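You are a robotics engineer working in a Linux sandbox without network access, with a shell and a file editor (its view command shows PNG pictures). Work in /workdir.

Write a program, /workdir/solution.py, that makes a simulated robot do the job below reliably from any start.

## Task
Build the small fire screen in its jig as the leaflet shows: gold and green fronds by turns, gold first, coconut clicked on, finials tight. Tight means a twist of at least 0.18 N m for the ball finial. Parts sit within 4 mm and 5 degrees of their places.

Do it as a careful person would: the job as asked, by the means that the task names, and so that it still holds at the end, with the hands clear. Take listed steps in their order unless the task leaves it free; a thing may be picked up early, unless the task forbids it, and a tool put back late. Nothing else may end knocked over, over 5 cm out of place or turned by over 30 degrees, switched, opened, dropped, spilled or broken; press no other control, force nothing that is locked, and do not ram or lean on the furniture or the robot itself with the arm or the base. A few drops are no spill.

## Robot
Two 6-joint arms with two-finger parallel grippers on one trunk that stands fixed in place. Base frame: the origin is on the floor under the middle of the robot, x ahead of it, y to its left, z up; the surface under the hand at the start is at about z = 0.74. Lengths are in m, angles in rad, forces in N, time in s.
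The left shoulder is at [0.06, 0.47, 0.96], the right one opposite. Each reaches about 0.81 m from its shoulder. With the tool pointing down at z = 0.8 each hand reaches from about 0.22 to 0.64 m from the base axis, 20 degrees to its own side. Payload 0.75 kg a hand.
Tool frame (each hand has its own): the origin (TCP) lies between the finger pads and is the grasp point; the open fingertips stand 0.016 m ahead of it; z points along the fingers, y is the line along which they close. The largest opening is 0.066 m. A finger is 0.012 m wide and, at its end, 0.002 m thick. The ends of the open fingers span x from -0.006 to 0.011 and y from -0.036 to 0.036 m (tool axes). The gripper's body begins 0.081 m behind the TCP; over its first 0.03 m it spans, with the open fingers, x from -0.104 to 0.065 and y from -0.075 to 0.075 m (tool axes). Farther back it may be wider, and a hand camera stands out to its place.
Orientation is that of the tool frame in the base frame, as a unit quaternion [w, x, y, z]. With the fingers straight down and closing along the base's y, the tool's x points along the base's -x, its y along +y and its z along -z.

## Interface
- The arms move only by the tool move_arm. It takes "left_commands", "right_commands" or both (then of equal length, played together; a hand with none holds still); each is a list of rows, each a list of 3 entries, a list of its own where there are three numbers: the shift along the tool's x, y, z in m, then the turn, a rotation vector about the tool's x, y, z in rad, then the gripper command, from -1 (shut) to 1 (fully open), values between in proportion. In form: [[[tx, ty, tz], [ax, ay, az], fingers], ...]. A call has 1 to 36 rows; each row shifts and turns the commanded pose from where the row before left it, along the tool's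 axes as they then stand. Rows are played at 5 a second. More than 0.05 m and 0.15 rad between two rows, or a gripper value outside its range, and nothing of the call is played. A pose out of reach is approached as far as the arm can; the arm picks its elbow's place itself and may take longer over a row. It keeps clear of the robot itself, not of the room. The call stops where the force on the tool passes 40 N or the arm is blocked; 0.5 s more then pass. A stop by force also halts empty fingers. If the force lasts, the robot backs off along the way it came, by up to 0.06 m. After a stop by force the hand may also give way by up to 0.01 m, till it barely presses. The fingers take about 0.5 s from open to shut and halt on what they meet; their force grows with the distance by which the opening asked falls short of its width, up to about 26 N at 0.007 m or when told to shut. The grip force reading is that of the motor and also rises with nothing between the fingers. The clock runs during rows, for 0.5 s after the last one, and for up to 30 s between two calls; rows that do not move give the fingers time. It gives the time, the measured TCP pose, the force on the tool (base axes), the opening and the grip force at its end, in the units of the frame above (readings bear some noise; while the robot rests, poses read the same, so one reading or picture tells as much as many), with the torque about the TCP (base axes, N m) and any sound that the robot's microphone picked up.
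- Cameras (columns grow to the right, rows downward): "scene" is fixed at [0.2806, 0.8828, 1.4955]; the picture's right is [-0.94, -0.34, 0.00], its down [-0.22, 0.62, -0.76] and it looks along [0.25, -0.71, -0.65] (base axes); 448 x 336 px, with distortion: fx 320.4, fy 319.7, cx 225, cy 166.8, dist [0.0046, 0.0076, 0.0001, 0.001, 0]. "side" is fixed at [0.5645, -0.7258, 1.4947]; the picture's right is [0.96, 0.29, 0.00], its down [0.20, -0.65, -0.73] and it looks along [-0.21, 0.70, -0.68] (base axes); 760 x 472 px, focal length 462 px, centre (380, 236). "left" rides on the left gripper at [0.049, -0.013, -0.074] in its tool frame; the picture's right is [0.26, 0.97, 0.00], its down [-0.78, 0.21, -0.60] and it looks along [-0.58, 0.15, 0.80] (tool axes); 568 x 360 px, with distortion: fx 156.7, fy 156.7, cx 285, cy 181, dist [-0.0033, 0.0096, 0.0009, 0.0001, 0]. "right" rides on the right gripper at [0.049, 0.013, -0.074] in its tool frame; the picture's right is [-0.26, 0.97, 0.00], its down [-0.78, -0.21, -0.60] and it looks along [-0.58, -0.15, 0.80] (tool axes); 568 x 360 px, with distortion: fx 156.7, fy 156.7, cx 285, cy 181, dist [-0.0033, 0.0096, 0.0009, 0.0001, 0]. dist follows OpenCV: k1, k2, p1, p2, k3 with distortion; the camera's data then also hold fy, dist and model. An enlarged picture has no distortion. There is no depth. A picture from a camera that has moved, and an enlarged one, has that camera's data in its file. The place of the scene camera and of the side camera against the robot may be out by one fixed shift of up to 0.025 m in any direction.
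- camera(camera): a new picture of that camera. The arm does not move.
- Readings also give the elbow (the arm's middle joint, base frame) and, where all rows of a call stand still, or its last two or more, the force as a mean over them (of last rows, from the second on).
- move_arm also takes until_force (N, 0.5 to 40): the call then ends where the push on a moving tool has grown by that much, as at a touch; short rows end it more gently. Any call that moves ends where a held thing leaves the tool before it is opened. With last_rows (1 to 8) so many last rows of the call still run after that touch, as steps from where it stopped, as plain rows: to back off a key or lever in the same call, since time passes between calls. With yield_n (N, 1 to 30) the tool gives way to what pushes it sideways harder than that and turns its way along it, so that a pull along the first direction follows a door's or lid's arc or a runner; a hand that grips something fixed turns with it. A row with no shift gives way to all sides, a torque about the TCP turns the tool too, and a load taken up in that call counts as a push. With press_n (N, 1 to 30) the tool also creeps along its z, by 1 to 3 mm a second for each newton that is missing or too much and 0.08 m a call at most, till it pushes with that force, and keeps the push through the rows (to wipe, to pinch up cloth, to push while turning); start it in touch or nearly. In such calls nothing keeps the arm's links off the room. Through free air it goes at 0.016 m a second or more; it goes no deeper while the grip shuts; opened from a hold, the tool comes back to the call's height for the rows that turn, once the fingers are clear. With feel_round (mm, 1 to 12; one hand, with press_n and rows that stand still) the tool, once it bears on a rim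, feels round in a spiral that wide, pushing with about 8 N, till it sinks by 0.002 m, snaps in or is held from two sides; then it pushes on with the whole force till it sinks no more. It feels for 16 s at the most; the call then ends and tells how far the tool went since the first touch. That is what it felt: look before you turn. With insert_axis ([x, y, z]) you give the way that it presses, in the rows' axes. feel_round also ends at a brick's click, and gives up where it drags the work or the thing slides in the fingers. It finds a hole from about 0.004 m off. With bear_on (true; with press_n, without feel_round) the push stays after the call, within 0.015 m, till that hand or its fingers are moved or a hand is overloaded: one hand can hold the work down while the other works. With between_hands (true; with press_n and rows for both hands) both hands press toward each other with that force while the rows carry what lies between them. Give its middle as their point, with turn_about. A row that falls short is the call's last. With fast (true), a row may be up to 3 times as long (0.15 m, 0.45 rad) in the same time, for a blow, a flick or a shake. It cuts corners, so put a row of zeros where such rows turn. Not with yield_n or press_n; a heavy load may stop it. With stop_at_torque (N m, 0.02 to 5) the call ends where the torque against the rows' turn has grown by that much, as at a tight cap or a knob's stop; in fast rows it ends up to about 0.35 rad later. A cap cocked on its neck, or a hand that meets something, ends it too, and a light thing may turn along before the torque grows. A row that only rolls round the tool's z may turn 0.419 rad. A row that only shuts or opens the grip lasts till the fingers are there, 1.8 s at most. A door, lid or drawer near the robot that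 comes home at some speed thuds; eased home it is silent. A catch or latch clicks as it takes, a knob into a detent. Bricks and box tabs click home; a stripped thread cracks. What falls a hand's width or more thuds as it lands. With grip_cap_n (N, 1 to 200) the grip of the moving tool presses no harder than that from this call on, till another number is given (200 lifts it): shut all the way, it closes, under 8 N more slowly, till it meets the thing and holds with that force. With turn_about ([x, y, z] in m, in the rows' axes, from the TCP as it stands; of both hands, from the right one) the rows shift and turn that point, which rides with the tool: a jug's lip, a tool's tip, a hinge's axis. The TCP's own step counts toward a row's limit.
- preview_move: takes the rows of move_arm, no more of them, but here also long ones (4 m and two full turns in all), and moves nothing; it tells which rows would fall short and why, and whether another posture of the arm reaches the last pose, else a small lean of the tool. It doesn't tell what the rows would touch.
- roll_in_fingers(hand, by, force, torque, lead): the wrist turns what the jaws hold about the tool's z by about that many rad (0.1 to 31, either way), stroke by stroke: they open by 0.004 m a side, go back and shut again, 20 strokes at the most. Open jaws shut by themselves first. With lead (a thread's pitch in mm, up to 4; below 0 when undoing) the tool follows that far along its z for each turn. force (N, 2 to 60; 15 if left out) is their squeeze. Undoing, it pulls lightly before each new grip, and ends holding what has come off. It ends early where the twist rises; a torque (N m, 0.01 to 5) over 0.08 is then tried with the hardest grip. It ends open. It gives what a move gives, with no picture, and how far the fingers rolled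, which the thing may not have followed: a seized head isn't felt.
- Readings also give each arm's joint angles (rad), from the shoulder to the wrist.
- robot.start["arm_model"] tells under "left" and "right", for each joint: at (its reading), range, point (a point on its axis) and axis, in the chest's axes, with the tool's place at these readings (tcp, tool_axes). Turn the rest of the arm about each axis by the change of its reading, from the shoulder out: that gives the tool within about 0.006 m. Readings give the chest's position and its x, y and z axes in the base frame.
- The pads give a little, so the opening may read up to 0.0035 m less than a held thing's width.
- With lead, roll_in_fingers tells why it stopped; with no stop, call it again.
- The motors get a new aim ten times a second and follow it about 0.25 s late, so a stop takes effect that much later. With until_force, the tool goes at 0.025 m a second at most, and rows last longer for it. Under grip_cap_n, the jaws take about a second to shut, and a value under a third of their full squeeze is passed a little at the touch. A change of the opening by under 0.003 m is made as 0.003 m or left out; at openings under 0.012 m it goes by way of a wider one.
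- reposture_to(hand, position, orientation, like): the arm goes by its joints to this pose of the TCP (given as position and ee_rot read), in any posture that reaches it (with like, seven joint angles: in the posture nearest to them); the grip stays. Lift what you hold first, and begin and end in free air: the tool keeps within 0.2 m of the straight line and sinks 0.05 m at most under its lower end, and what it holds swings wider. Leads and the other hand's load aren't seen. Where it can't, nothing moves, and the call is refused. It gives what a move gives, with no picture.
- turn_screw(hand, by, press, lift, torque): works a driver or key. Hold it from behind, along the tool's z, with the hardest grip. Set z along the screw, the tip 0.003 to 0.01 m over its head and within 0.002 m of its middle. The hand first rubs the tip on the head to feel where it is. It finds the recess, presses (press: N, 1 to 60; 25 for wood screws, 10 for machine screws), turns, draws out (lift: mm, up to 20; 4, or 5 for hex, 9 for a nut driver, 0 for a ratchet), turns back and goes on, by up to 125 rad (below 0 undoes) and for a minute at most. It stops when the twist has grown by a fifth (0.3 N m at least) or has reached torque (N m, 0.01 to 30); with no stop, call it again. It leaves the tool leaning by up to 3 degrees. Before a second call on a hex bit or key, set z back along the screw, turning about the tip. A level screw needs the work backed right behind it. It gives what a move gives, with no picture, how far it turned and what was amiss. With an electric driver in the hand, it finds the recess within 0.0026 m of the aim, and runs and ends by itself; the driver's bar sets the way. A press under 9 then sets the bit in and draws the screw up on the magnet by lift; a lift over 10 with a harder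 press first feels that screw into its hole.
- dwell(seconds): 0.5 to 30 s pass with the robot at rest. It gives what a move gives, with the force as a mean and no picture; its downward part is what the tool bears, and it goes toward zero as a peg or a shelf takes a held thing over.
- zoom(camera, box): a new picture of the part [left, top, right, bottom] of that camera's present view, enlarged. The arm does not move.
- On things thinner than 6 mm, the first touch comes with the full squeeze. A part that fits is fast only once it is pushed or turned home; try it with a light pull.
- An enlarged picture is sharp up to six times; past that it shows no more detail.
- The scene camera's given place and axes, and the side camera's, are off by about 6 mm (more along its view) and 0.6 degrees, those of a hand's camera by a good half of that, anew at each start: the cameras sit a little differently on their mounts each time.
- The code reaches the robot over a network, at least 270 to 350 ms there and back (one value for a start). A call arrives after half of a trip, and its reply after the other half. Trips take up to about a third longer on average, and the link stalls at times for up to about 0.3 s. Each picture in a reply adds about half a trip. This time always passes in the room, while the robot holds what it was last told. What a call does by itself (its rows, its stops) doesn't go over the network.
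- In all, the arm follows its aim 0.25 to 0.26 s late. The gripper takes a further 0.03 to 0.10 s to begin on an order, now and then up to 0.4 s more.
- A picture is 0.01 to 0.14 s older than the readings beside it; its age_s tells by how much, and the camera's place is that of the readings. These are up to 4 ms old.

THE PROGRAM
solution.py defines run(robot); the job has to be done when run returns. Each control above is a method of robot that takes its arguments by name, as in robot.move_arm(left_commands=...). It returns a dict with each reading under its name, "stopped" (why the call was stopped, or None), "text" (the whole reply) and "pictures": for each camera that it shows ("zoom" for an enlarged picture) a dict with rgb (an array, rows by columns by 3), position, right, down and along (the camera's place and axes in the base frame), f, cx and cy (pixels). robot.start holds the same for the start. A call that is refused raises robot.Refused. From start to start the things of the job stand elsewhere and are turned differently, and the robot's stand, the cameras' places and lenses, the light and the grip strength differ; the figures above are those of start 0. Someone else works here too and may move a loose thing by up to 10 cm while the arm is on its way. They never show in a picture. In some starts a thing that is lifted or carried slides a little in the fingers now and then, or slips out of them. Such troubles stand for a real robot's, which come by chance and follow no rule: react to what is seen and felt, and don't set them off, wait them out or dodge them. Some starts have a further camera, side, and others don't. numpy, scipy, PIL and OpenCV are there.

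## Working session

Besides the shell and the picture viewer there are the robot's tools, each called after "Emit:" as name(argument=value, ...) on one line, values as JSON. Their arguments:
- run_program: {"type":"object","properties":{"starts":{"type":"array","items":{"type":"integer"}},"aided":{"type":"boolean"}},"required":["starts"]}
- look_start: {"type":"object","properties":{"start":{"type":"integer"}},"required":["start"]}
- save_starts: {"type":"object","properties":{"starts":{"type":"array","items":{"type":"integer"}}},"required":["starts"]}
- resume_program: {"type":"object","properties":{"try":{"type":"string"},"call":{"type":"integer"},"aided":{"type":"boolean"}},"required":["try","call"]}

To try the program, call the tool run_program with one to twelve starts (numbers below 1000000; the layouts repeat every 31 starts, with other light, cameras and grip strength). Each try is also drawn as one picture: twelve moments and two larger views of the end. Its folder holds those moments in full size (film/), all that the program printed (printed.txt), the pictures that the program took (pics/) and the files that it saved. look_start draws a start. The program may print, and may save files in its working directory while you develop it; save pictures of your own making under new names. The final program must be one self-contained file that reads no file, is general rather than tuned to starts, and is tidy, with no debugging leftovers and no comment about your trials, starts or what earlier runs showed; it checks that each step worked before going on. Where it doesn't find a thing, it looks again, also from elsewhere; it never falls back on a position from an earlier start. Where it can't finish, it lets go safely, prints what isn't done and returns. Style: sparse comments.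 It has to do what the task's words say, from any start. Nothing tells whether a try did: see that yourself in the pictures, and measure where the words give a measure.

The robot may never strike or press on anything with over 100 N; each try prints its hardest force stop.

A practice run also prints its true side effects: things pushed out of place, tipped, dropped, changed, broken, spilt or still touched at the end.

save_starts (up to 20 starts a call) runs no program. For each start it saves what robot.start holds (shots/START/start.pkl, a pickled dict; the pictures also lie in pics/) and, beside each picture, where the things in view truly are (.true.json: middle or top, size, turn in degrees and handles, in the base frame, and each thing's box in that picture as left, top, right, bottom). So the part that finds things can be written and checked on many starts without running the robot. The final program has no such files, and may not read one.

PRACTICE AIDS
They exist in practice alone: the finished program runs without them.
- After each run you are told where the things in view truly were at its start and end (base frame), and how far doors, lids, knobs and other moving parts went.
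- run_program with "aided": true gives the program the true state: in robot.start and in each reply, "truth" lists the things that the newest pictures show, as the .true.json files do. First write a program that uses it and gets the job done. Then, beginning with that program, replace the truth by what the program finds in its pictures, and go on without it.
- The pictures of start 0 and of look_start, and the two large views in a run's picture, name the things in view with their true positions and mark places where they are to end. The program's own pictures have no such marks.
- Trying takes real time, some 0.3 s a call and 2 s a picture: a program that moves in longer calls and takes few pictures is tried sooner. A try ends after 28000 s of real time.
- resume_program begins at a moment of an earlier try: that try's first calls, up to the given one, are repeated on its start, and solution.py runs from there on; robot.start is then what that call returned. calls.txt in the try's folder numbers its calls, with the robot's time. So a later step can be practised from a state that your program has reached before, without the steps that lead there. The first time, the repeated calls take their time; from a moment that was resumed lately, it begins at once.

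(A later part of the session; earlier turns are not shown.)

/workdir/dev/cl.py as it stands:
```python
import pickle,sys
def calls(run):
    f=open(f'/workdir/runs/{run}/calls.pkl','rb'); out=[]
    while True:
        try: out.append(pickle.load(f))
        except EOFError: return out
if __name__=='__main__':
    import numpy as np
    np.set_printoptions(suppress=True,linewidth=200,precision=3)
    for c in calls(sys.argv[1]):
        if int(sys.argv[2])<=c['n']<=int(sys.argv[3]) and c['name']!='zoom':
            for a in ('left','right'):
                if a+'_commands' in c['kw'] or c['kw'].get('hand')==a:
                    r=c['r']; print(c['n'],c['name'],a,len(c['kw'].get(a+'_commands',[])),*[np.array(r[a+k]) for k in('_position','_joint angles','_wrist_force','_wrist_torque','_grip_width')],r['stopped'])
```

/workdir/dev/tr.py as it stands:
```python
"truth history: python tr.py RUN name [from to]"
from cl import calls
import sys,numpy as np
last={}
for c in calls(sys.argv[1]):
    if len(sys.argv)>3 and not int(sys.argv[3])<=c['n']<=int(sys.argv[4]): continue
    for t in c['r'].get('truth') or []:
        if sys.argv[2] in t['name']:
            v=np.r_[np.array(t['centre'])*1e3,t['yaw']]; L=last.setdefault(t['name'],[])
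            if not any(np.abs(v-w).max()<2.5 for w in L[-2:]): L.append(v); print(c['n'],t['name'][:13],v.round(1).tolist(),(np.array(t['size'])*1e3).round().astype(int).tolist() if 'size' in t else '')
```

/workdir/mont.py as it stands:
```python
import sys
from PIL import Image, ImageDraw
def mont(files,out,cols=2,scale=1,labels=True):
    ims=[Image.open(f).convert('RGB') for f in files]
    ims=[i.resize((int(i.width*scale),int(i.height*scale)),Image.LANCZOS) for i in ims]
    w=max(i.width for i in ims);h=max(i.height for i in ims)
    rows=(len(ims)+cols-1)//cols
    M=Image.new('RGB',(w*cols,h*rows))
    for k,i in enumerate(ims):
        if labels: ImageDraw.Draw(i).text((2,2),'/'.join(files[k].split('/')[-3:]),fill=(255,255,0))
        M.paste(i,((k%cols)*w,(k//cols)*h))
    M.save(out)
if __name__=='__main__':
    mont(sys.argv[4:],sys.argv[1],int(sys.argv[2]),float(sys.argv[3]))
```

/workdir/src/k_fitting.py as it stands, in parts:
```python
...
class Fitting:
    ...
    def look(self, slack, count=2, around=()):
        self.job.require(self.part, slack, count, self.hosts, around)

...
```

View /workdir/v/a.jpg

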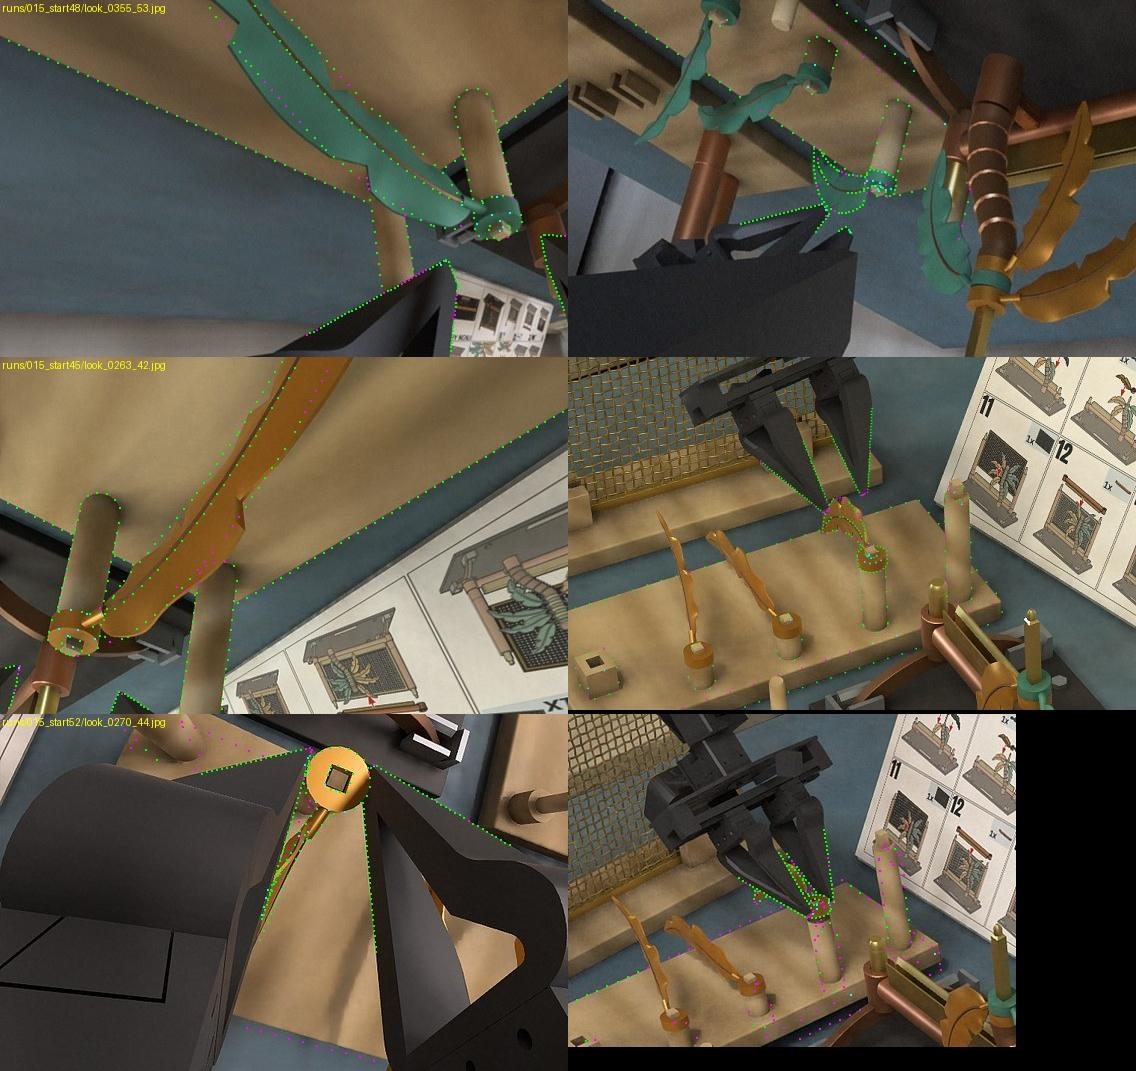

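```bash
cd /workdir; python dev/tr.py 015_start44 "rising green" 0 700 | head -8 | cut -c1-80; python dev/tr.py 015_start44 "upright green" 0 700 | head -8 | cut -c1-80; python dev/tr.py 015_start52 "rising green" 0 460 | head -8 | cut -c1-80;  ./lr 015_start44 519 606 150 | grep -v "glide\|travel\|-- call" | head -24; rm -f v/*; python mont.py v/a.jpg 2 1 runs/015_start44/film/09* runs/015_start44/film/1[01]* | tail -1
```

```text
0 rising green  [491.0, -150.0, 794.0, -94.0] [124, 25, 41]
429 rising green  [487.0, -153.0, 797.0, -94.0] [124, 25, 41]
433 rising green  [412.0, 15.0, 1071.0, -74.0] [124, 25, 41]
434 rising green  [375.0, -95.0, 742.0, 117.0] [124, 25, 41]
0 upright green [427.0, -128.0, 816.0, -94.0] [86, 23, 78]
159 upright green [427.0, -131.0, 816.0, -93.0] [86, 23, 78]
429 upright green [424.0, -131.0, 817.0, -94.0] [86, 23, 78]
433 upright green [356.0, 28.0, 1029.0, -74.0] [86, 23, 78]
434 upright green [336.0, -202.0, 857.0, -89.0] [86, 23, 78]
514 upright green [337.0, -197.0, 856.0, -90.0] [86, 23, 78]
582 upright green [335.0, -208.0, 862.0, -93.0] [86, 23, 78]
0 rising green  [512.0, -177.0, 794.0, -90.0] [124, 25, 41]
428 rising green  [542.0, -199.0, 794.0, -84.0] [124, 25, 41]
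450 rising green  [543.0, -198.0, 819.0, -84.0] [124, 25, 41]
454 rising green  [396.0, 24.0, 1014.0, -87.0] [124, 25, 41]
520 review green rack
527 find green rack [array([0.16, 4426.17]), array([0.17, 4623.37]), array([0.2 , 4622.29])] [(1.4, [427, -169, 739]), (1.4, [439, -193, 739])]
530 find green rack [array([0.2 , 4541.62]), array([0.19, 4630.27]), array([0.19, 4563.46])] [(1.2, [441, -189, 740]), (1.1, [426, -170, 739])]
533 find green rack [array([0.18, 4539.4]), array([0.21, 4512.91]), array([0.13, 4485.11])] [(1.2, [441, -206, 739]), (1.1, [442, -170, 739])]
537 look rising green frond [dls] [0.7 -2.5 2.1] [1.8 1.2 -2.3] rising gr:0.05/1673 green rac:0.00/4669
538 look rising green frond [dlsr] [-6.5 2. -2.1] [4.2 3.3 1.] rising gr:0.05/2247 green rac:0.01/6131
538 look rising green frond [dlsr] [5.1 -10.3 5.6] [-8.2 -5.6 -2.2] rising gr:0.06/2430 green rac:0.01/6144
545 find rising green frond [array([0.78, 1701.75]), array([0.3 , 1794.48]), array([0.36, 1672.75])] [(1.9, [417, -128, 754]), (1.9, [352, -55, 730])]
545 plan rising green frond [inf inf] []
545 TROUBLE no grip brings the rising green frond to its place
546 review green rack
553 find green rack [array([0.2 , 4463.09]), array([0.17, 4493.61]), array([0.13, 4619.98])] [(1.1, [434, -171, 739]), (1.1, [444, -197, 740])]
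556 find green rack [array([0.14, 4331.28]), array([0.17, 4631.05]), array([0.18, 4350.34])] [(1.3, [426, -170, 739]), (1.3, [436, -186, 740])]
559 find green rack [array([0.14, 4442.02]), array([0.14, 4549.02]), array([0.13, 4821.49])] [(1.2, [426, -168, 740]), (1.2, [438, -191, 740])]
560 plan rising green frond [inf inf] []
560 TROUBLE no grip brings the rising green frond to its place
560 plan rising green frond [inf inf] []
560 aside finial ['lay down right at [0, 0, 28] tilt 3>3 lee 0.58 0.56 q4 0.9 0.8'] [array([0.43, -0.35, 0.76])]
563 look finial [rl] [2.1 2.3 2.] [-0. 0.8 -0.6] finial:0.07/954 green rac:0.00/324 rail rack:0.98/887
565 look finial [rlds] [1.6 2.1 1.5] [0. 0.2 0.8] finial:0.04/1323 green rac:0.00/1464 rail rack:0.97/2347
565 look finial [rlds] [-3.3 9.2 -0.8] [7. 9.7 -1.4] finial:0.04/1343 green rac:0.00/1473 rail rack:0.98/2354
565 TROUBLE the finial is not where it was expected
567 review green rack
574 find green rack [array([0.16, 4418.03]), array([0.2 , 4429.49]), array([0.18, 4510.51])] [(1.2, [442, -169, 739]), (1.2, [443, -208, 740])]
```

View /workdir/v/a.jpg

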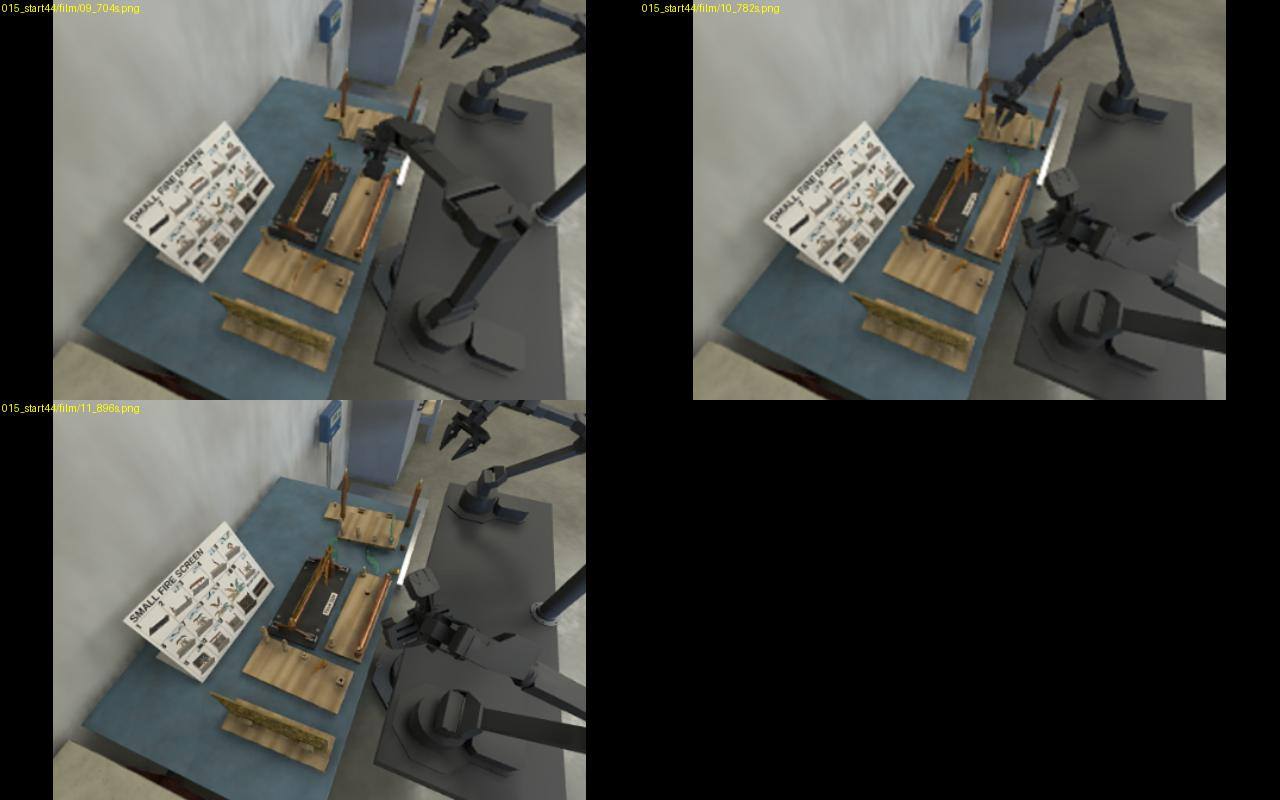

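```bash
cd /workdir; for s in 47 51 53 50 46; do echo "== $s"; a=$(grep -m1 "plan coconut" runs/015_start$s/log.txt | sed -E 's/^\[([0-9]+).*/\1/'); ./lr 015_start$s $a $((a+42)) 125 | grep -v "travel\|-- call" | awk '/=====/&&NR>2{exit}{print}' | grep -v "===" | sed -E 's/ (trunk|socketed |jig|foot|rail rack|gold rack|green rac|foot rack):.*//' | awk '!/glide 0.0/' | head -22; done
```

```text
== 47
511 find coconut [array([0.62, 800.]), array([0.45, 820.]), array([0.97, 780.])] [(1.8, [318, -108, 763]), (1.8, [314, -106, 
511 plan coconut [3.01] ['fit left at [0, 0, 15] tilt 21>22 lee 0.20 0.38 q4 0.8 1.5']
514 look coconut [lr] [0.3 0.1 -0.6] [0.3 0.3 0.6] coconut:1.00/820
516 grip coconut 21.0 22.0
517 glide 0 [-0.6 0.5 -1.2] [0.4 0.2 -0.2] [0.4 -0.3 -2.5] [-0.07 0.01 0.04] 
519 look coconut [lr] [-0.3 -0. 0.8] [0.1 0.5 -1.7] coconut:0.97/769
522 look coconut [ls] [-0.6 0.1 -0.8] [0.2 0.9 -0.4] coconut:0.94/626
525 look coconut [ls] [0. -0.2 0.] [-0.2 -0.2 -0.4] coconut:0.91/627
528 glide -3 [-1.5 -0.3 -1.4] [0.2 0.3 -0.3] [5.2 -3.7 1.3] [0.05 0.06 -0.01] 
529 press 8 [498.55 182.97 1007.35] [1.7 -0.7 7.4] 
530 press 14 [498.23 183.11 1007.21] [1.4 -1.5 8.3] 
531 press 20 [497.55 183.71 1006.] [1. -2.2 12.7] heard: snap
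532 press 26 [497.43 184.05 1005.96] [2.8 -0.7 19.8] 
533 press 31 [497.24 184.48 1005.7] [1.2 -1.1 24.3] 
534 press 0 [497.21 183.76 1005.84] [5.1 -2.4 8.5] 
536 look coconut [ls] [-0.2 -0.1 -0.1] [-0.3 0. -1.1] coconut:0.87/620
536 misfit [1.27 1.99 1.61] [-0.8 1.9 1.2] [0.1 1.6 -1.6]
536 misfit [1.27 1.99 1.61] [-0.8 1.9 1.2] [0.1 1.6 -1.6]
540 look coconut [ls] [3. -1.4 0.5] [0.8 -0. 0.5] coconut:0.94/612
540 misfit [1.25 2.39 1.27] [0.7 2.3 1.3] [0.4 1.2 -1.]
== 51
509 plan coconut [6.67] ['fit right at [0, 0, 15] tilt 47>49 lee 0.52 0.22 q4 0.8 1.0']
512 look coconut [rl] [-0.7 0.8 -1.5] [-0.7 -0.3 -2.3] coconut:0.98/797
514 grip coconut 20.9 22.0
515 glide 0 [-0.6 0.2 0.8] [0. 0.1 0.4] [2. 1.3 -3.1] [-0.08 -0.06 -0.08] 
517 look coconut [rl] [-0.8 -1.5 0.1] [-2.3 0.4 2.4] coconut:0.84/852
521 look coconut [rdl] [2.3 0.8 0.1] [1.2 -2.6 0.4] coconut:0.90/864
524 look coconut [rd] [-0.3 -0.2 -0.4] [0.1 0.5 -0.2] coconut:0.88/697
529 glide -3 [-1.1 1.1 2.6] [0.1 0.1 0.2] [0.1 0.1 -1.1] [0.01 0. 0.05] 
530 press 8 [482.47 60.78 1010.41] [1.1 3.6 5.8] 
531 press 14 [481.81 60.75 1009.39] [1.2 3.3 10.] heard: snap
532 press 20 [479.9 60.63 1009.43] [-0.2 -1.6 12.6] 
533 press 26 [478.59 60.71 1008.93] [-1. -2.9 16.] 
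534 press 31 [477.34 60.86 1008.25] [4. 7. 24.7] 
535 press 0 [478.25 59.75 1009.04] [0.1 -2. 2.6] 
537 look coconut [rd] [1. 0.2 0.5] [0.3 -1.6 0.6] coconut:0.80/782
537 misfit [1.06 1.4 1.83] [-1.4 0.3 1.] [-0.6 1.7 -0.6]
537 misfit [1.06 1.4 1.83] [-1.4 0.3 1.] [-0.6 1.7 -0.6]
541 look coconut [rd] [4.8 0.8 0.3] [1. 1.2 1.4] coconut:0.89/788
541 misfit [0.79 1.51 1.7] [-0.9 1.2 0.8] [0.4 1.7 0.8]
== 53
507 plan coconut [6.08] ['fit right at [0, 0, 15] tilt 49>49 lee 0.17 0.42 q4 1.3 0.9']
510 look coconut [rl] [-0.7 0.3 0.4] [1.6 0.7 -0.5] coconut:1.00/851
513 grip coconut 21.2 22.0
514 glide 0 [0.5 -0.1 -0.1] [0.3 -0.2 0.2] [1.2 2.6 -3.5] [0.11 -0.04 0.01] 
516 look coconut [rl] [-1. 0.1 0.4] [1.2 -0.7 0.3] coconut:0.85/754
520 look coconut [rld] [-0.7 0.6 -0.2] [-0. 0.4 -0.6] coconut:0.86/838
523 look coconut [rl] [0.1 -0. -0.] [-0.2 0.3 0.2] coconut:0.85/735
526 glide -3 [-0.5 0.4 -2.] [-0.4 0.2 0.1] [2.4 2.3 -0.4] [0.1 -0.03 0.06] 
527 press 8 [485.47 7.2 1010.25] [-1.5 0.2 5.1] 
528 press 14 [484.26 7.31 1009.9] [0.8 1.4 8.3] 
529 press 20 [483.24 7.4 1008.82] [0.3 2.5 14.7] heard: snap
530 press 26 [482.11 7.77 1008.48] [0.8 0.9 18.8] 
531 press 31 [480.59 7.64 1007.56] [0.5 1.3 24.5] 
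532 press 0 [481.34 7.1 1007.95] [2.1 1.2 4.2] 
534 look coconut [rd] [-0.4 -0. 1.4] [0. 1.2 1.5] coconut:0.85/736
534 misfit [0.76 1.36 4.07] [-0.7 -1.1 0.8] [-0.5 4.1 1.5]
534 misfit [0.76 1.36 4.07] [-0.7 -1.1 0.8] [-0.5 4.1 1.5]
538 look coconut [rd] [3.4 -1.6 -0.5] [0. -0.2 -0.] coconut:0.97/720
538 misfit [-0.77 2.55 3.26] [0.6 -2.5 -0.7] [-0.7 3.2 1.6]
== 50
520 find coconut [array([0.75, 336.]), array([0.71, 344.]), array([0.94, 356.])] [(1.4, [299, -245, 751]), (1.4, [299, -249, 
520 plan coconut [5.3] ['fit right at [0, 0, 15] tilt 46>48 lee 0.34 0.28 q4 1.3 0.9']
523 look coconut [rs] [-0.1 0.6 0.2] [1.3 0. -2.3] coconut:0.98/838
525 grip coconut 21.0 22.0
526 glide 0 [1.1 1.1 -0.9] [0.2 -0.1 -0.] [1.9 1.2 -2.9] [0. -0.1 -0.04] 
528 look coconut [rs] [0.2 0.9 0.5] [-0.3 -2.1 -3.1] coconut:0.87/773
533 look coconut [rls] [-0.2 1. 1.3] [0.9 -1. 1.2] coconut:0.91/747
536 look coconut [rl] [-0.5 -0.5 -0.8] [-0.2 0.4 -0.1] coconut:0.89/713
539 glide -3 [-1.1 -0.5 -1.5] [0.1 0.2 0.1] [3.9 6.2 1.1] [-0.08 0.07 -0.06] 
540 press 8 [481.12 59.1 1009.69] [-2.4 -3.7 4.5] 
541 press 14 [479.74 58.93 1008.6] [2.8 4.6 10.7] heard: snap
542 press 20 [478.15 58.68 1008.1] [1.6 1.6 15.2] 
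543 press 26 [476.33 57.97 1002.93] [1.7 3.3 19.5] 
544 press 31 [474.49 58.02 995.5] [2.1 4.4 19.1] 
545 press 0 [475.5 57.38 996.29] [1.9 1.7 3.4] 
547 look coconut [rl] [-3.2 -0.3 -0.3] [-0.9 2.7 -2.1] coconut:0.12/701
547 look coconut [rl] [-3. -0.3 -0.4] [-0.9 2.8 -2.3] coconut:0.11/701
547 look coconut [rl] [5.7 -3.3 6.7] [-12.6 -6.8 -2.1] coconut:0.25/498
547 look coconut [rl] [-7. -0.6 6.9] [-21. 26.3 3.1] coconut:0.30/547
547 look coconut [rl] [2.9 3.4 13.] [12.1 -21.9 -0.6] coconut:0.57/582
547 look coconut [rl] [0.1 -1. 12.5] [-8.8 6.3 -5.6] coconut:0.62/704
547 look coconut [rl] [12.3 4.3 16.1] [10.7 -45.2 -0.9] coconut:0.49/546
== 46
501 plan coconut [inf 7.95] ['lay down right at [0, 0, 15] tilt 12>11 lee 0.63 0.37 q4 0.8 0.9', 'fit left at [0, 0, 15] tilt
504 look coconut [rs] [0.2 -0.2 -0.3] [-0. -0.2 0.1] coconut:0.99/621
508 grip coconut 21.3 22.0
509 glide 0 [-0.4 -0.7 0.3] [0. 0.5 0.2] [0. -0.9 -2.2] [0.07 -0.09 0.01] 
511 look coconut [rl] [-0.6 0.5 0.9] [-0.4 0.8 -0.6] coconut:0.98/767
514 look coconut [rl] [-0.4 -0.6 -1.7] [-1.1 -0.1 0.3] coconut:0.76/841
519 look coconut [rl] [-2.6 0.8 -4.3] [-0.6 -3.2 1.8] coconut:0.73/731
521 review rail rack
528 find rail rack [array([0.62, 6322.48]), array([0.29, 5657.87]), array([0.61, 6306.5])] [(1.5, [411, 45, 740]), (1.1, [440
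531 find rail rack [array([0.6, 6095.8]), array([0.42, 4756.37]), array([0.31, 5909.01])] [(1.5, [408, 44, 740]), (1.2, [360,
532 plan coconut [4.03] ['fit left at [0, 0, 15] tilt 36>39 lee 0.48 0.12 q4 0.7 1.4']
535 look coconut [lr] [-0.5 1.4 0.8] [0.5 0.2 -0.3] coconut:0.93/863
538 STOP move_arm stopped in row 4 (left hand): the force on the tool passed its limit at 47 N (the readings are from after t
538 TROUBLE a move was stopped: stopped in row 4 (left hand): the force on the tool passed its limit at 47 N (the readings ar
539 review rail rack
```

```bash
cd /workdir; cat > ls_ <<'EOF'
#!/bin/bash
# short log: no host matches, no plain glides/travels
/workdir/lr $1 $2 $3 400 | grep -v "travel\|-- call\|glide 0.0" | sed -E 's/(look.*\] [a-z ]+:[0-9.]+)\/[0-9]+ ([a-z ]+:[0-9.]+).*/\1 \2/; s/ lee [-0-9. ]+q4//g; s/array//g' | cut -c1-${4:-130}
EOF
chmod +x ls_; ./ls_ 015_start52 555 720 | grep -v "glide\|level" | awk '!(/look/ && $1==p){print} {p=$1}' | head -60
```

```text
555 grip upright green frond 5.3 5.0
558 look upright green frond [rs] [-1. -1.1 -0.] [-1.6 -2.2 1.] upright g:0.90 green rac:0.90
563 look upright green frond [lr] [-0.6 -0.1 0.1] [0.1 -0.1 -0.2] upright g:0.70/1396
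564 look upright green frond [lrs] [0.1 -0.2 0.6] [0.1 -1. 0.6] upright g:0.71/1812
566 grip upright green frond 19.8 20.8
569 plan upright green frond [11.43] ['hand over left at [0, 0, 7] tilt 81>85 1.2 1.1', 'fit right at [9, -40, 42] tilt 86>76 1.2 
573 look upright green frond [ls] [0.4 0.6 0.5] [0.5 1.5 -0.6] upright g:0.82 rail rack:0.97
575 grip upright green frond 4.6 5.0
582 look upright green frond [drl] [-1. -1.3 0.1] [0.5 0.1 -0.7] upright g:0.86 trunk:0.79
585 look upright green frond [dr] [-0.7 -0.2 -0.4] [-0.1 0.4 -0.4] upright g:0.87 trunk:0.69
592 look upright green frond [dr] [0.1 -0. 0.2] [0.2 -0.1 0.1] upright g:0.86 trunk:0.66
592 misfit [0.57 0.5 4.62] [-0.1 -0.5 0.6] [-4.3 -1.5 0.5]
596 look upright green frond [rd] [-0.1 -0. 1.6] [1.3 3.9 1.8] upright g:0.67 trunk:0.81
598 look upright green frond [rdls] [0.2 1.4 3.3] [9.7 3.8 0.4] upright g:0.62 trunk:0.84
598 misfit [2.74 0.57 10.32] [-0.1 0.6 2.7] [10.1 1.9 -0.7]
599 ===== upright green frond call 599
606 find coconut [([0.44, 36.]), ([0.37, 32.]), ([0., 348.])] [(0.2, [802, 280, 770]), (0.2, [808, 295, 762])]
609 find coconut [([0.26, 76.]), ([0.2, 20.]), ([0.04, 648.])] [(0.2, [772, 228, 757]), (0.2, [756, 171, 784])]
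650 find coconut [([0.51, 848.]), ([0.54, 816.]), ([0.99, 800.])] [(1.9, [334, -157, 763]), (1.9, [332, -163, 765])]
650 plan coconut [5.49] ['fit left at [0, 0, 15] tilt 37>38 0.5 1.2']
653 look coconut [lr] [-0. 0.7 0.7] [0.5 -0.7 0.2] coconut:0.68/988
656 grip coconut 21.3 22.0
659 look coconut [lr] [-2.3 -1.3 1.6] [0.5 0. 1.3] coconut:0.93 green rac:0.00
664 look coconut [ldr] [-0.8 1.3 -0.4] [1.7 2.1 0.5] coconut:0.77 trunk:0.71
667 look coconut [ld] [0.1 0.1 0.1] [0.2 0.2 -0.] coconut:0.82 trunk:0.78
671 press 8 [526.84 60.68 1009.35] [1.8 -2.5 8.9] 
672 press 14 [526.01 61.55 1008.96] [-1.2 1.2 9.5] 
673 press 20 [524.99 62.21 1008.77] [-2. 0.1 14.2] 
674 press 26 [520.06 60.54 999.35] [-0.8 -0.6 16.4] 
675 press 31 [508.44 60.03 954.12] [0.5 0.1 1.] 
676 press 0 [507.8 60.75 952.47] [0.5 -0.4 1.1] 
678 look coconut [lr] [-3.3 -1.4 2.5] [-0.7 1.1 1.5] coconut:0.63 trunk:0.71
679 look coconut [lrd] [-3.3 -0.6 2.4] [-1. 1.6 1.7] coconut:0.54 trunk:0.68
679 misfit [-45.25 28.59 4.5] [-28.4 -0.4 -45.4] [2.3 3.9 1.2]
679 misfit [-45.25 28.59 4.5] [-28.4 -0.4 -45.4] [2.3 3.9 1.2]
690 look coconut [ld] [0.2 0.7 0.7] [0.3 0.2 0.3] coconut:0.65 trunk:0.64
691 look coconut [ldr] [0.1 0.5 0.5] [0.2 0.2 0.3] coconut:0.58 trunk:0.69
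695 press 8 [531.54 62.4 1001.56] [-1.5 1.2 5.9] 
696 press 14 [530.3 62. 1001.15] [2. -3.3 9.5] 
697 press 20 [528.53 61.99 1000.55] [-1.9 0.1 13.6] 
698 press 26 [527.33 61.57 999.57] [1.8 -3.8 18.5] 
699 press 31 [524.73 60.93 994.9] [0. 0.4 21.7] 
700 press 0 [523.8 60.64 994.23] [0.1 0. 1.1] 
702 look coconut [ld] [0.3 1.3 3.] [3.1 -3.7 2.5] coconut:0.69 trunk:0.77
702 misfit [-0.08 10.24 5.2] [-10.1 -1.5 -0.2] [5. -1.5 1.4]
702 misfit [-0.08 10.24 5.2] [-10.1 -1.5 -0.2] [5. -1.5 1.4]
707 look coconut [ld] [0.1 0.1 0.3] [0.2 -0.2 0.5] coconut:0.66 trunk:0.72
710 press 8 [534.7 62.49 998.32] [0.4 -1.4 8.1] 
711 press 14 [533.74 63.18 998.3] [-1.8 2.9 7.6] 
712 press 20 [532.49 63.54 997.81] [-1.8 1.3 13.7] 
713 press 26 [530.03 62.32 994.02] [-0.5 -0.4 18.1] 
714 press 31 [529.73 62.18 993.83] [-1.7 -0.9 25.7] 
715 press 0 [528.98 61.05 995.02] [1. -1.7 7.3] 
717 look coconut [ld] [-0.6 0.5 3.4] [-0.2 -0.6 -1.] coconut:0.65 trunk:0.80
717 misfit [3.56 6.56 11.98] [-4. -5.2 3.6] [-5.9 10.2 -4.1]
717 misfit [3.56 6.56 11.98] [-4. -5.2 3.6] [-5.9 10.2 -4.1]
719 TROUBLE the coconut does not go in
719 plan coconut [inf inf inf] []
719 TROUBLE no grip brings the coconut to its place
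719 plan coconut [inf inf inf] []
```

```bash
cd /workdir; rm -f v/*; python mont.py v/a.jpg 1 1 runs/015_start52/look_0667_*.jpg runs/015_start47/look_0525_*.jpg runs/015_start47/look_0540_*.jpg | tail -1; ./lr 015_start52 667 671 100 | grep glide;  ./lr 015_start47 525 528 100 | grep glide
```

```text
668 glide 0.0 [-1. 0.1 0.5] [0.2 0.1 0.] [-0.3 -0.4 -2.4] [-0.09 0.03 -0.04] 
669 glide 0.0 [2.4 -0. 3.9] [-0.1 -1. -0.5] [0.5 -0.6 6.4] [-0.02 -0.11 -0.04] 
670 glide -3 [0.2 0.8 1.3] [-0.3 -0.1 -0.] [4.2 -5.8 2.9] [0.04 0.06 0.05] 
526 glide 0.0 [0.8 -0.5 -1.] [-0.1 0.2 0.2] [4.9 -2.6 -0.7] [-0.02 -0.07 0.] 
527 glide 0.0 [0.2 0.7 1.4] [0.1 -0.2 0.] [4.8 -2.3 1.4] [-0.01 0.05 -0.05] 
528 glide -3 [-1.5 -0.3 -1.4] [0.2 0.3 -0.3] [5.2 -3.7 1.3] [0.05 0.06 -0.01] 
```

View /workdir/v/a.jpg

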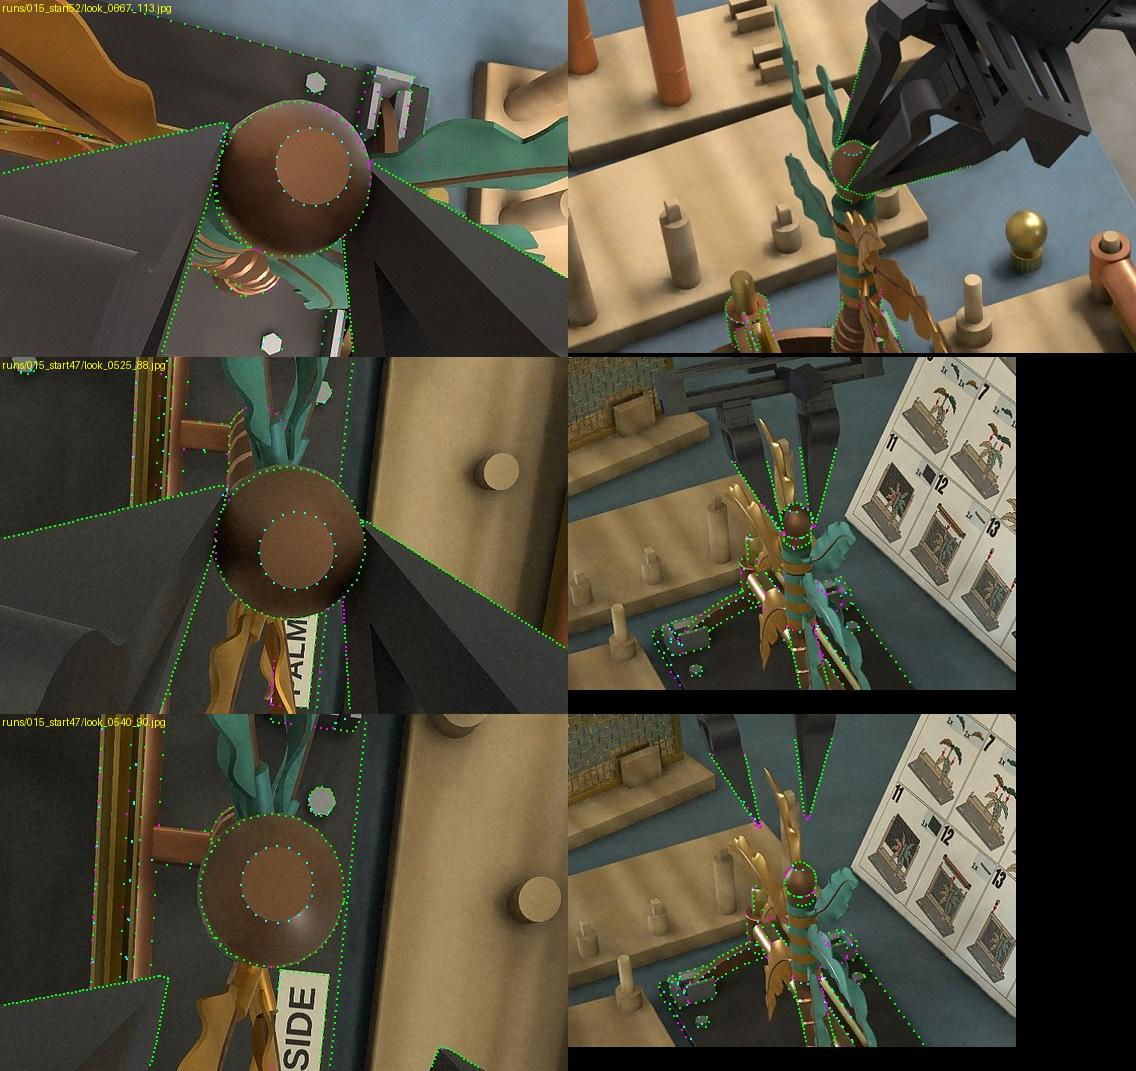

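```bash
cd /workdir; for s in 46 47 50 51 53; do echo "== $s"; grep -B1 "misfit" runs/015_start$s/log.txt | grep -A1 "look upright g" | grep misfit | sed -E 's/^\[([0-9]+)[^]]*\]/\1/; s/ +/ /g; s/\[[^]]*\]mm//' | tr '\n' ' ' | sed 's/misfit//g; s/deg//g'; echo; done; a=$(grep -m1 "plan panel" runs/015_start47/log.txt | sed -E 's/^\[([0-9]+).*/\1/'); ./ls_ 015_start47 $((a+25)) 700 120 | awk '!(/look/ && $1==p){print} {p=$1}' | grep -v "level" | head -50; python dev/tr.py 015_start47 "panel" $((a+25)) 1100 | cut -c1-60 | head -20
```

```text
== 46
465  [3.23 0.39 4.56]  [ 4.5 -0.8 -0.6] 470  [1.58 0.44 4.95]  [-4.7 1.4 -0.5] 496  [0.44 0.06 2.94]  [-2.6 -1.3 0.6] 500  [2.5 0.41 3.88]  [ 3. 1.7 -1.8] 
== 47
470  [-0.04 0.33 1.62]  [1.6 0.2 0.2] 474  [0.72 0.57 3.82]  [-2.8 1.6 2. ] 498  [-0.49 0.17 0.79]  [ 0.1 -0.7 0.3] 502  [ 2.13 0.86 10.9 ]  [10.7 1.1 1.5] 
== 50
433  [-0.46 0.68 5.95]  [ 4.9 -2.8 -1.8] 437  [1.83 0.31 4.05]  [-3.9 0.4 -0.9] 465  [0.49 0.45 4.7 ]  [-4.4 -1.4 -0.6] 471  [ 2.85 0.73 10.44]  [10.1 2.6 -0.2] 
== 51
433  [-0.15 0.3 4.32]  [ 4. -1.6 -0.3] 437  [1.76 0.24 4.04]  [-3. 2.4 1.1] 467  [-0.51 0.54 3.75]  [-3.2 -1.8 0.8] 473  [ 2.39 0.89 11.01]  [10.7 2.6 1. ] 503  [0.36 1.46 4.8 ]  [-4.6 -1.2 0.3] 508  [ 2.57 1.57 10.71]  [10.3 2.8 0.5] 
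== 53
434  [-0.44 0.36 3.2 ]  [ 2.4 -1.9 -0.8] 438  [1.51 0.61 5.75]  [-5.7 -0.2 -1. ] 463  [1.38 0.35 4.25]  [-4.1 -1. -0.3] 469  [ 3.31 0.72 11.37]  [10.5 4.2 1.2] 500  [0.81 0.41 4.79]  [-4.7 -0.6 -0.6] 506  [2.82 0.21 5.49]  [ 5.4 0.4 -1.1] 
637 glide -3 [0.3 0.2 -0.1] [-0.3 -0. 0.1] [-5.3 1.9 0.2] [-0.06 -0.17 0.07] 
640 look panel [ls] [1.2 2.3 0.3] [0.3 -0.4 -0.1] panel:0.87 socketed :0.86
640 misfit [0.71 2.31 0.1] [1.4 1.9 0.7] [0. 0. 0.1]
644 look panel [ls] [-0.8 -1.8 0.7] [-0.1 -1.9 -0.1] panel:0.93 socketed :0.81
644 misfit [1.49 0.47 2.32] [0.4 0.1 1.5] [-0.1 -2.3 -0.]
645 ===== panel call 645
645 plan plain rail [2.29] ['fit left at [0, 0, 12] tilt 36>33 0.6 1.5']
648 look plain rail [lr] [-0.6 0.2 -0.3] [-0.1 3.6 0.] plain rai:0.93 rail rack:0.97
650 grip plain rail 21.2 21.8
651 glide 2 [0.6 -1.5 1.] [-0.2 0. 0.] [0.4 0.1 -5.3] [-0.02 -0.03 0.08] 
653 look plain rail [ls] [0.5 0.2 -0.1] [-0. 0.5 0.1] plain rai:0.83 rail rack:0.96
657 look plain rail [lsd] [-0.3 -1.4 0.3] [-0.1 -0.1 -0.2] plain rai:0.90 upright:0.84
660 look plain rail [ls] [0.2 0.3 0.2] [-0.1 -0.2 0.1] plain rai:0.95 upright:0.84
661 glide 0 [0.5 -0.3 -2.] [0.2 0. -0.2] [-1.3 0.6 -2.3] [0.05 0. 0.05] 
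662 glide -3 [0.7 0.1 -3.5] [0.1 0.3 -0.1] [6.9 -2.3 -1.1] [-0.03 0.09 -0.03] 
663 glide -3 [-0.1 0.3 12.1] [-0.8 -1. 0.] [4. 0.4 5.5] [0.02 0.09 -0.03] 
664 glide -5 [0.2 0.2 1.] [0.1 -0. 0.] [6.6 -1.3 2.3] [0. 0.08 -0.08] 
667 look plain rail [ls] [0. 0.1 -0.4] [-0.3 0.1 0.1] plain rai:0.91 upright:0.88
667 misfit [12.2 1. 0.27] [-0.7 0.7 12.2] [-0.2 -0. 0.2]
668 glide -8 [0.3 1. 1.2] [0. -0.2 -0.1] [6. -0.7 4.2] [0.08 0.11 -0.08] 
671 look plain rail [ls] [-0.3 -0.5 -0.1] [-0.2 1.7 -0.2] plain rai:0.90 upright:0.85
671 misfit [12.31 1.16 2.01] [-1.1 -0.2 12.3] [-0.1 2. 0.1]
671 misfit [12.31 1.16 2.01] [-1.1 -0.2 12.3] [-0.1 2. 0.1]
675 look plain rail [ls] [-0.5 -0.2 -0.9] [-0.3 7.3 -0.3] plain rai:0.95 upright:0.88
675 misfit [11.71 2.16 9.31] [-2. -0.9 11.7] [-0.5 9.3 -0.3]
675 TROUBLE the plain rail does not sit in its place
676 plan plain rail [4.89] ['fit left at [0, 0, 12] tilt 41>39 1.6 1.4']
679 look plain rail [ls] [0.2 0.7 -0.3] [0.1 0.4 0.1] plain rai:0.97 upright:0.85
682 grip plain rail 21.2 21.8
683 glide -3 [0. 0. 12.3] [-0.6 -1.3 -0.1] [4.4 -0.2 7.5] [0.02 0.16 -0.14] 
684 glide -5 [0.4 -0.1 1.1] [-0.1 -0. -0.1] [2.8 -0.3 0.3] [-0.03 -0.04 0.07] 
687 look plain rail [ls] [-0.5 -0.2 -0.3] [-0.2 0.6 0.3] plain rai:0.91 upright:0.87
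687 misfit [12.2 1.11 0.81] [-1.1 -0.4 12.2] [-0.3 0.7 0.4]
688 glide -8 [-0.2 0.2 -2.] [0.2 0.5 0.1] [5.2 -1. 2.2] [0.18 0.16 0.02] 
689 glide -3 [-1.2 -0.7 8.7] [-0.5 -0.3 0.2] [4.2 -0.6 4.6] [0.14 0.26 -0.06] 
690 glide -5 [0.3 -0. 0.7] [0.1 0.2 -0.] [5.3 -1.2 0.8] [0.11 0.16 -0.04] 
693 look plain rail [ls] [0.4 -0.1 0.4] [-0.1 -1.7 -0.] plain rai:0.89 upright:0.87
693 misfit [9. 1.99 1.27] [-1. -1.8 9.] [-0.1 -1.3 0.1]
694 glide -8 [-0.4 -0.7 -5.1] [0.4 0.7 0.1] [4.7 -1.5 -0.5] [-0.01 0.08 -0.01] 
695 glide -3 [-1.1 -1. 2.7] [0.1 0.2 0.3] [6.7 -1.8 2.4] [0.22 0.19 0.] 
698 look plain rail [ls] [0.7 1.1 -0.8] [0. -2.3 0.1] plain rai:0.91 upright:0.91
698 misfit [1.95 0.29 2.02] [0. 0.3 1.9] [-0.1 -2. 0.2]
637 brass mesh pa [534.0, 209.0, 917.0, -90.0] [292, 5, 202]
641 brass mesh pa [531.0, 209.0, 917.0, -90.0] [292, 5, 202]
691 brass mesh pa [528.0, 208.0, 917.0, -90.0] [292, 5, 202]
```

```bash
cd /workdir; for s in 51 53 46; do echo "== $s"; a=$(grep -m1 "plan panel" runs/015_start$s/log.txt | sed -E 's/^\[([0-9]+).*/\1/');  python dev/tr.py 015_start$s "panel" $((a+25)) 1500 | cut -c1-50 | sed 's/brass mesh pa//; s/\.0//g' | awk '$4<930' | cut -d']' -f1 | head -12 | tr '\n' ';'; echo; done; python dev/tr.py 011_start43 "panel" 0 1500 | sed 's/brass mesh pa//; s/\.0//g' | tail -4 | cut -d']' -f1 | tr '\n' ';'; echo; a=$(grep -m1 "===== panel" runs/015_start51/log.txt | sed -E 's/^\[([0-9]+).*/\1/'); ./ls_ 015_start51 $((a-6)) $((a+32)) 100 | grep -v "level\|look\|grip\|plan" | head -14; a=$(grep -m1 "===== panel" runs/015_start53/log.txt | sed -E 's/^\[([0-9]+).*/\1/'); ./ls_ 015_start53 $((a-6)) $((a+1)) 100 | grep misfit; grep -h -A1 "look upright \[" runs/015_start{47,51,53}/log.txt | grep misfit | sed -E 's/^\[([0-9]+)[^]]*\]/\1/; s/ +/ /g; s/\[[^]]*\]mm//' |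 tr '\n' ' ' | sed 's/misfit//g; s/deg//g'
```

```text
== 51
633  [535, 110, 917, -90;636  [535, 109, 922, -90;637  [535, 111, 927, -90;644  [536, 113, 929, -90;645  [537, 112, 918, -90;649  [534, 112, 918, -90;
== 53
629  [536, 59, 926, -90;630  [537, 58, 917, -90;667  [540, 60, 917, -90;
== 46
730  [533, 60, 919, -90;746  [512, 73, 917, -90;761  [533, 61, 919, -90;794  [533, 61, 927, -90;795  [534, 62, 918, -90;
225  [534, 110, 942, -90;226  [535, 109, 936, -90;227  [534, 110, 923, -90;228  [535, 109, 917, -90;
648 misfit [1.41 2.81 3.03] [2. -1.9 1.5] [0.2 3. -0.]
652 misfit [0.42 1.26 1.6] [1.1 -0.6 0.5] [0.6 1.5 -0.1]
653 ===== panel call 653
660 glide 2 [2.5 0.5 2.3] [-0.3 -0.2 0.3] [0. -0.5 -5.6] [-0.01 0.04 0.01] 
673 glide 0 [-1.1 0.3 1.] [0.2 0. -0.1] [8.4 -4.2 -0.2] [0.08 0.04 -0.07] 
674 glide -3 [-0. 1.9 -2.3] [0.1 0.2 -0.] [8.1 -4. -1.6] [0.06 0.03 0.02] 
675 glide -3 [0. 1.1 3.1] [0.3 0.2 -0.] [7. -3.3 -0.7] [0.02 0.06 0.01] 
676 glide -3 [-0. 0.1 8.3] [-0.5 -0.8 -0.] [6.5 -4. 3.6] [0.16 0.03 -0.01] 
677 glide -3 [-0. -0.1 7.7] [-0.5 -0.9 -0.] [-3.2 1.9 4.6] [-0.13 -0.25 0.05] 
678 glide -5 [0.5 1.2 1.] [0.2 -0.3 -0.3] [6.9 -4. 1.] [0.07 -0.12 0.05] 
681 misfit [8.65 0.54 3.07] [-0.3 -0.5 8.7] [-0.1 3.1 0.2]
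682 glide -8 [-0.1 2.3 -6.1] [1. 0.5 -0.1] [1. -0.7 -6.4] [0.1 -0.18 0.18] 
683 glide -3 [0.1 0.4 1.1] [0.1 -0.1 -0.] [6.4 -3.1 -0.4] [0.25 0.07 0.] 
634 misfit [1.58 1.92 0.96] [1.9 -0.1 1.6] [-0.1 0.7 -0.7]
638 misfit [1.07 2.68 2.53] [-1.6 2.1 1.1] [0.1 2.5 -0.3]
575  [2. 1.85 1.35]  [0.5 1.2 1.9] 579  [-0.43 0.4 0.46]  [-0.3 0.3 -0.2] 583  [-0.72 0.77 0.33]  [-0. -0.3 -0.9] 607  [-0.58 0.48 0.23]  [ 0.1 -0.2 1.8] 611  [-2.58 0.36 0.56]  [-0.1 -0.6 1.9] 573  [-0.42 0.08 0.63]  [-0.6 -0.3 -1.2] 577  [-0.5 0.31 1.21]  [ 0.8 -0.9 -1. ] 603  [-0.83 1.37 0.96]  [-0.8 -0.5 2. ] 607  [-2.36 0.62 1.21]  [ 0.1 -1.2 5.7] 572  [2.02 0.27 0.12]  [-0.1 0. 1.2] 576  [1.09 0.26 0.61]  [-0.1 -0.6 1.8] 599  [0.16 1.08 0.5 ]  [ 0.2 -0.5 -1.1] 603  [-1.26 1.94 1.53]  [-0.2 -1.5 2.1] 
```

```bash
cd /workdir; ./ls_ 015_start46 715 862 125 | awk '!(/look/ && $1==p){print} {p=$1}' | grep -v "level\|lean" | head -64
```

```text
718 look panel [dls] [-0.6 -2.2 -1.6] [-0.1 0.1 0.] panel:0.94 socketed :0.88
722 look panel [dlr] [-0.7 1.6 0.3] [0.2 0.1 -0.2] panel:0.89 socketed :0.85
726 look panel [dl] [-0.8 -1.9 -1.] [-0.5 0.1 0.] panel:0.90 socketed :0.84
728 glide 0 [-0.1 0.1 -0.8] [0.1 0. 0.] [-0.3 -0.5 -2.7] [0.1 0.04 -0.07] 
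729 glide -3 [0.7 0.7 -6.6] [0.5 0.2 0.1] [3.4 -1.3 -1.1] [-0.04 0.1 -0.08] 
732 look panel [dl] [1. -1.7 -0.] [-0.3 -0.3 -0.] panel:0.96 socketed :0.87
732 misfit [1. 1.23 0.31] [0. -1.2 1.] [-0.3 -0. -0.]
736 look panel [dl] [1.1 -2.4 -1.] [-0.3 -0.4 0.] panel:0.97 socketed :0.84
736 misfit [-0.64 4.01 1.01] [0.9 -3.9 -0.6] [-0. -1. -0.1]
736 TROUBLE the panel does not sit in its place
737 plan panel [11.07] ['fit left at [0, 0, 198] tilt 48>48 1.2 1.2']
740 look panel [dl] [-0.2 -0.9 -0.2] [0.3 0.1 -0.1] panel:0.88 socketed :0.90
742 grip panel 4.8 4.8
743 glide 2 [-0.1 -1.4 0.] [-0.2 0.1 0.1] [-7.2 4.3 -7.1] [-0.06 -0.02 0.02] 
745 look panel [dl] [0.1 1.3 -0.5] [-0.1 0.1 0.1] panel:0.93 socketed :0.90
746 STOP move_arm stopped in row 6 (left hand): the arm was blocked; the coanded pose is now the measured one
746 TROUBLE a move was stopped: stopped in row 6 (left hand): the arm was blocked; the coanded pose is now the measured one
746 plan panel [4.3] ['fit left at [2, 0, 199] tilt 47>48 1.2 1.2']
750 look panel [dls] [-0.4 5.2 1.1] [1.6 0.1 0.4] panel:0.92 socketed :0.88
754 look panel [dlr] [-1. 1.6 -0.5] [0.1 0.1 -0.2] panel:0.88 socketed :0.87
758 look panel [dl] [-1.1 -1.3 0.] [-0.2 0.2 0.] panel:0.88 socketed :0.84
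760 glide 0 [0.1 -0.3 -2.2] [0.2 0.1 0.] [0.8 -0.3 -2.2] [0.12 0.1 -0.08] 
761 glide -3 [0.4 1.3 -3.6] [0.4 0.1 -0.1] [-0.3 0.6 -1.9] [-0.07 0.02 0.] 
764 look panel [dl] [0.5 -2.9 -0.1] [-0.5 -0.2 -0.] panel:0.94 socketed :0.88
764 misfit [0.18 1.8 0.88] [0.8 -1.6 0.2] [-0.7 -0.5 0.2]
768 look panel [dl] [0.5 -2.6 0.9] [-0.4 -0.5 -0.1] panel:0.90 socketed :0.88
768 misfit [-0.45 4.53 1.19] [0.9 -4.4 -0.4] [-0.3 -1.2 0.]
768 TROUBLE the panel does not sit in its place
769 plan panel [13.19] ['fit left at [0, 0, 198] tilt 42>41 1.3 1.3']
772 look panel [dl] [-0. 0.3 -0.2] [0.2 0.2 -0.] panel:0.92 socketed :0.87
775 grip panel 4.8 4.8
776 glide 2 [-0.2 0.3 0.1] [-0.2 0.1 0.3] [-8. 4.3 -7.5] [-0.08 -0.03 0.04] 
778 look panel [dl] [2.3 -4. -1.] [-1.2 -0.7 0.] panel:0.80 socketed :0.87
782 look panel [dls] [1.8 -11.2 -0.8] [-3.7 -0.8 0.4] panel:0.92 socketed :0.85
786 look panel [dls] [-0.4 -0.1 0.] [0.1 0. -0.1] panel:0.89 socketed :0.86
790 look panel [dl] [-1.2 -1.4 -0.4] [-0.3 0.1 -0.] panel:0.96 socketed :0.87
793 glide 0 [1.9 -1.6 3.2] [-0.6 -0.4 0.1] [-4. 2.4 -5.4] [-0.08 0. 0.06] 
794 glide 0 [0.6 -1.7 -4.6] [0.1 0.1 -0.] [3. -3.1 -2.4] [0.02 0. 0.01] 
795 glide -3 [-0.2 -0.2 -0.5] [0.1 0.3 -0.1] [0.7 -1.3 -1.2] [0.26 0.02 -0.01] 
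798 look panel [dl] [-2.1 3.4 0.2] [1.6 0.4 0.2] panel:0.95 socketed :0.94
798 misfit [0.43 2.18 1.83] [-1.6 1.4 0.4] [1.2 1.4 0.2]
799 TROUBLE the left arm cannot follow a straight line
799 plan panel [8.77] ['fit left at [0, 0, 198] tilt 46>47 1.3 1.2']
802 look panel [dl] [2.1 -2.5 0.] [-1.1 -2.4 -0.1] panel:0.98 socketed :0.83
802 TROUBLE the panel has moved
803 plan panel [10.42] ['fit left at [0, 0, 198] tilt 47>47 1.2 1.2']
806 look panel [dl] [0.5 -0.8 0.2] [-0. -0.1 -0.] panel:0.92 socketed :0.92
808 grip panel 4.8 4.8
809 glide -3 [-2.5 -2.2 -0.1] [0. -0.4 -0.4] [-6.7 2.5 -4.7] [0.08 -0.19 0.17] 
812 look panel [dl] [2.1 -0.2 -0.8] [-0.2 -0.6 0.2] panel:0.94 socketed :0.84
812 misfit [-0.1 2.35 0.92] [0.8 -2.2 -0.1] [-0.5 -0.8 -0.1]
816 look panel [dl] [0.1 0.6 0.6] [0.4 -0.3 0.2] panel:0.95 socketed :0.87
816 misfit [0.27 2.04 1.35] [0.8 -1.9 0.3] [0.1 -1.3 0.1]
817 ===== panel call 817
817 plan plain rail [9.34] ['fit left at [0, -15, 12] tilt 40>43 1.5 1.3']
820 look plain rail [ls] [2.5 -2.4 7.6] [2.9 -0.2 -0.7] plain rai:0.97 rail rack:0.38
820 TROUBLE the plain rail has moved
822 review rail rack
829 find rail rack [([0.73, 5610.05]), ([0.72, 5644.74])] [(1.4, [421, 29, 740]), (0.7, [352, -49, 740])]
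830 plan plain rail [9.38] ['fit left at [0, -15, 12] tilt 42>43 1.5 1.3']
833 look plain rail [ls] [-0.2 0.2 -0.2] [2.1 2. 0.4] plain rai:1.00 rail rack:0.07
835 grip plain rail 21.3 21.8
836 glide 2 [0.5 -0.1 3.] [-0.2 0.1 -0.1] [-0.1 -1.2 -5.9] [-0.11 0.06 -0.01] 
838 look plain rail [ls] [0.4 -0.2 0.5] [-0. 0.3 0.] plain rai:0.95 rail rack:0.19
```

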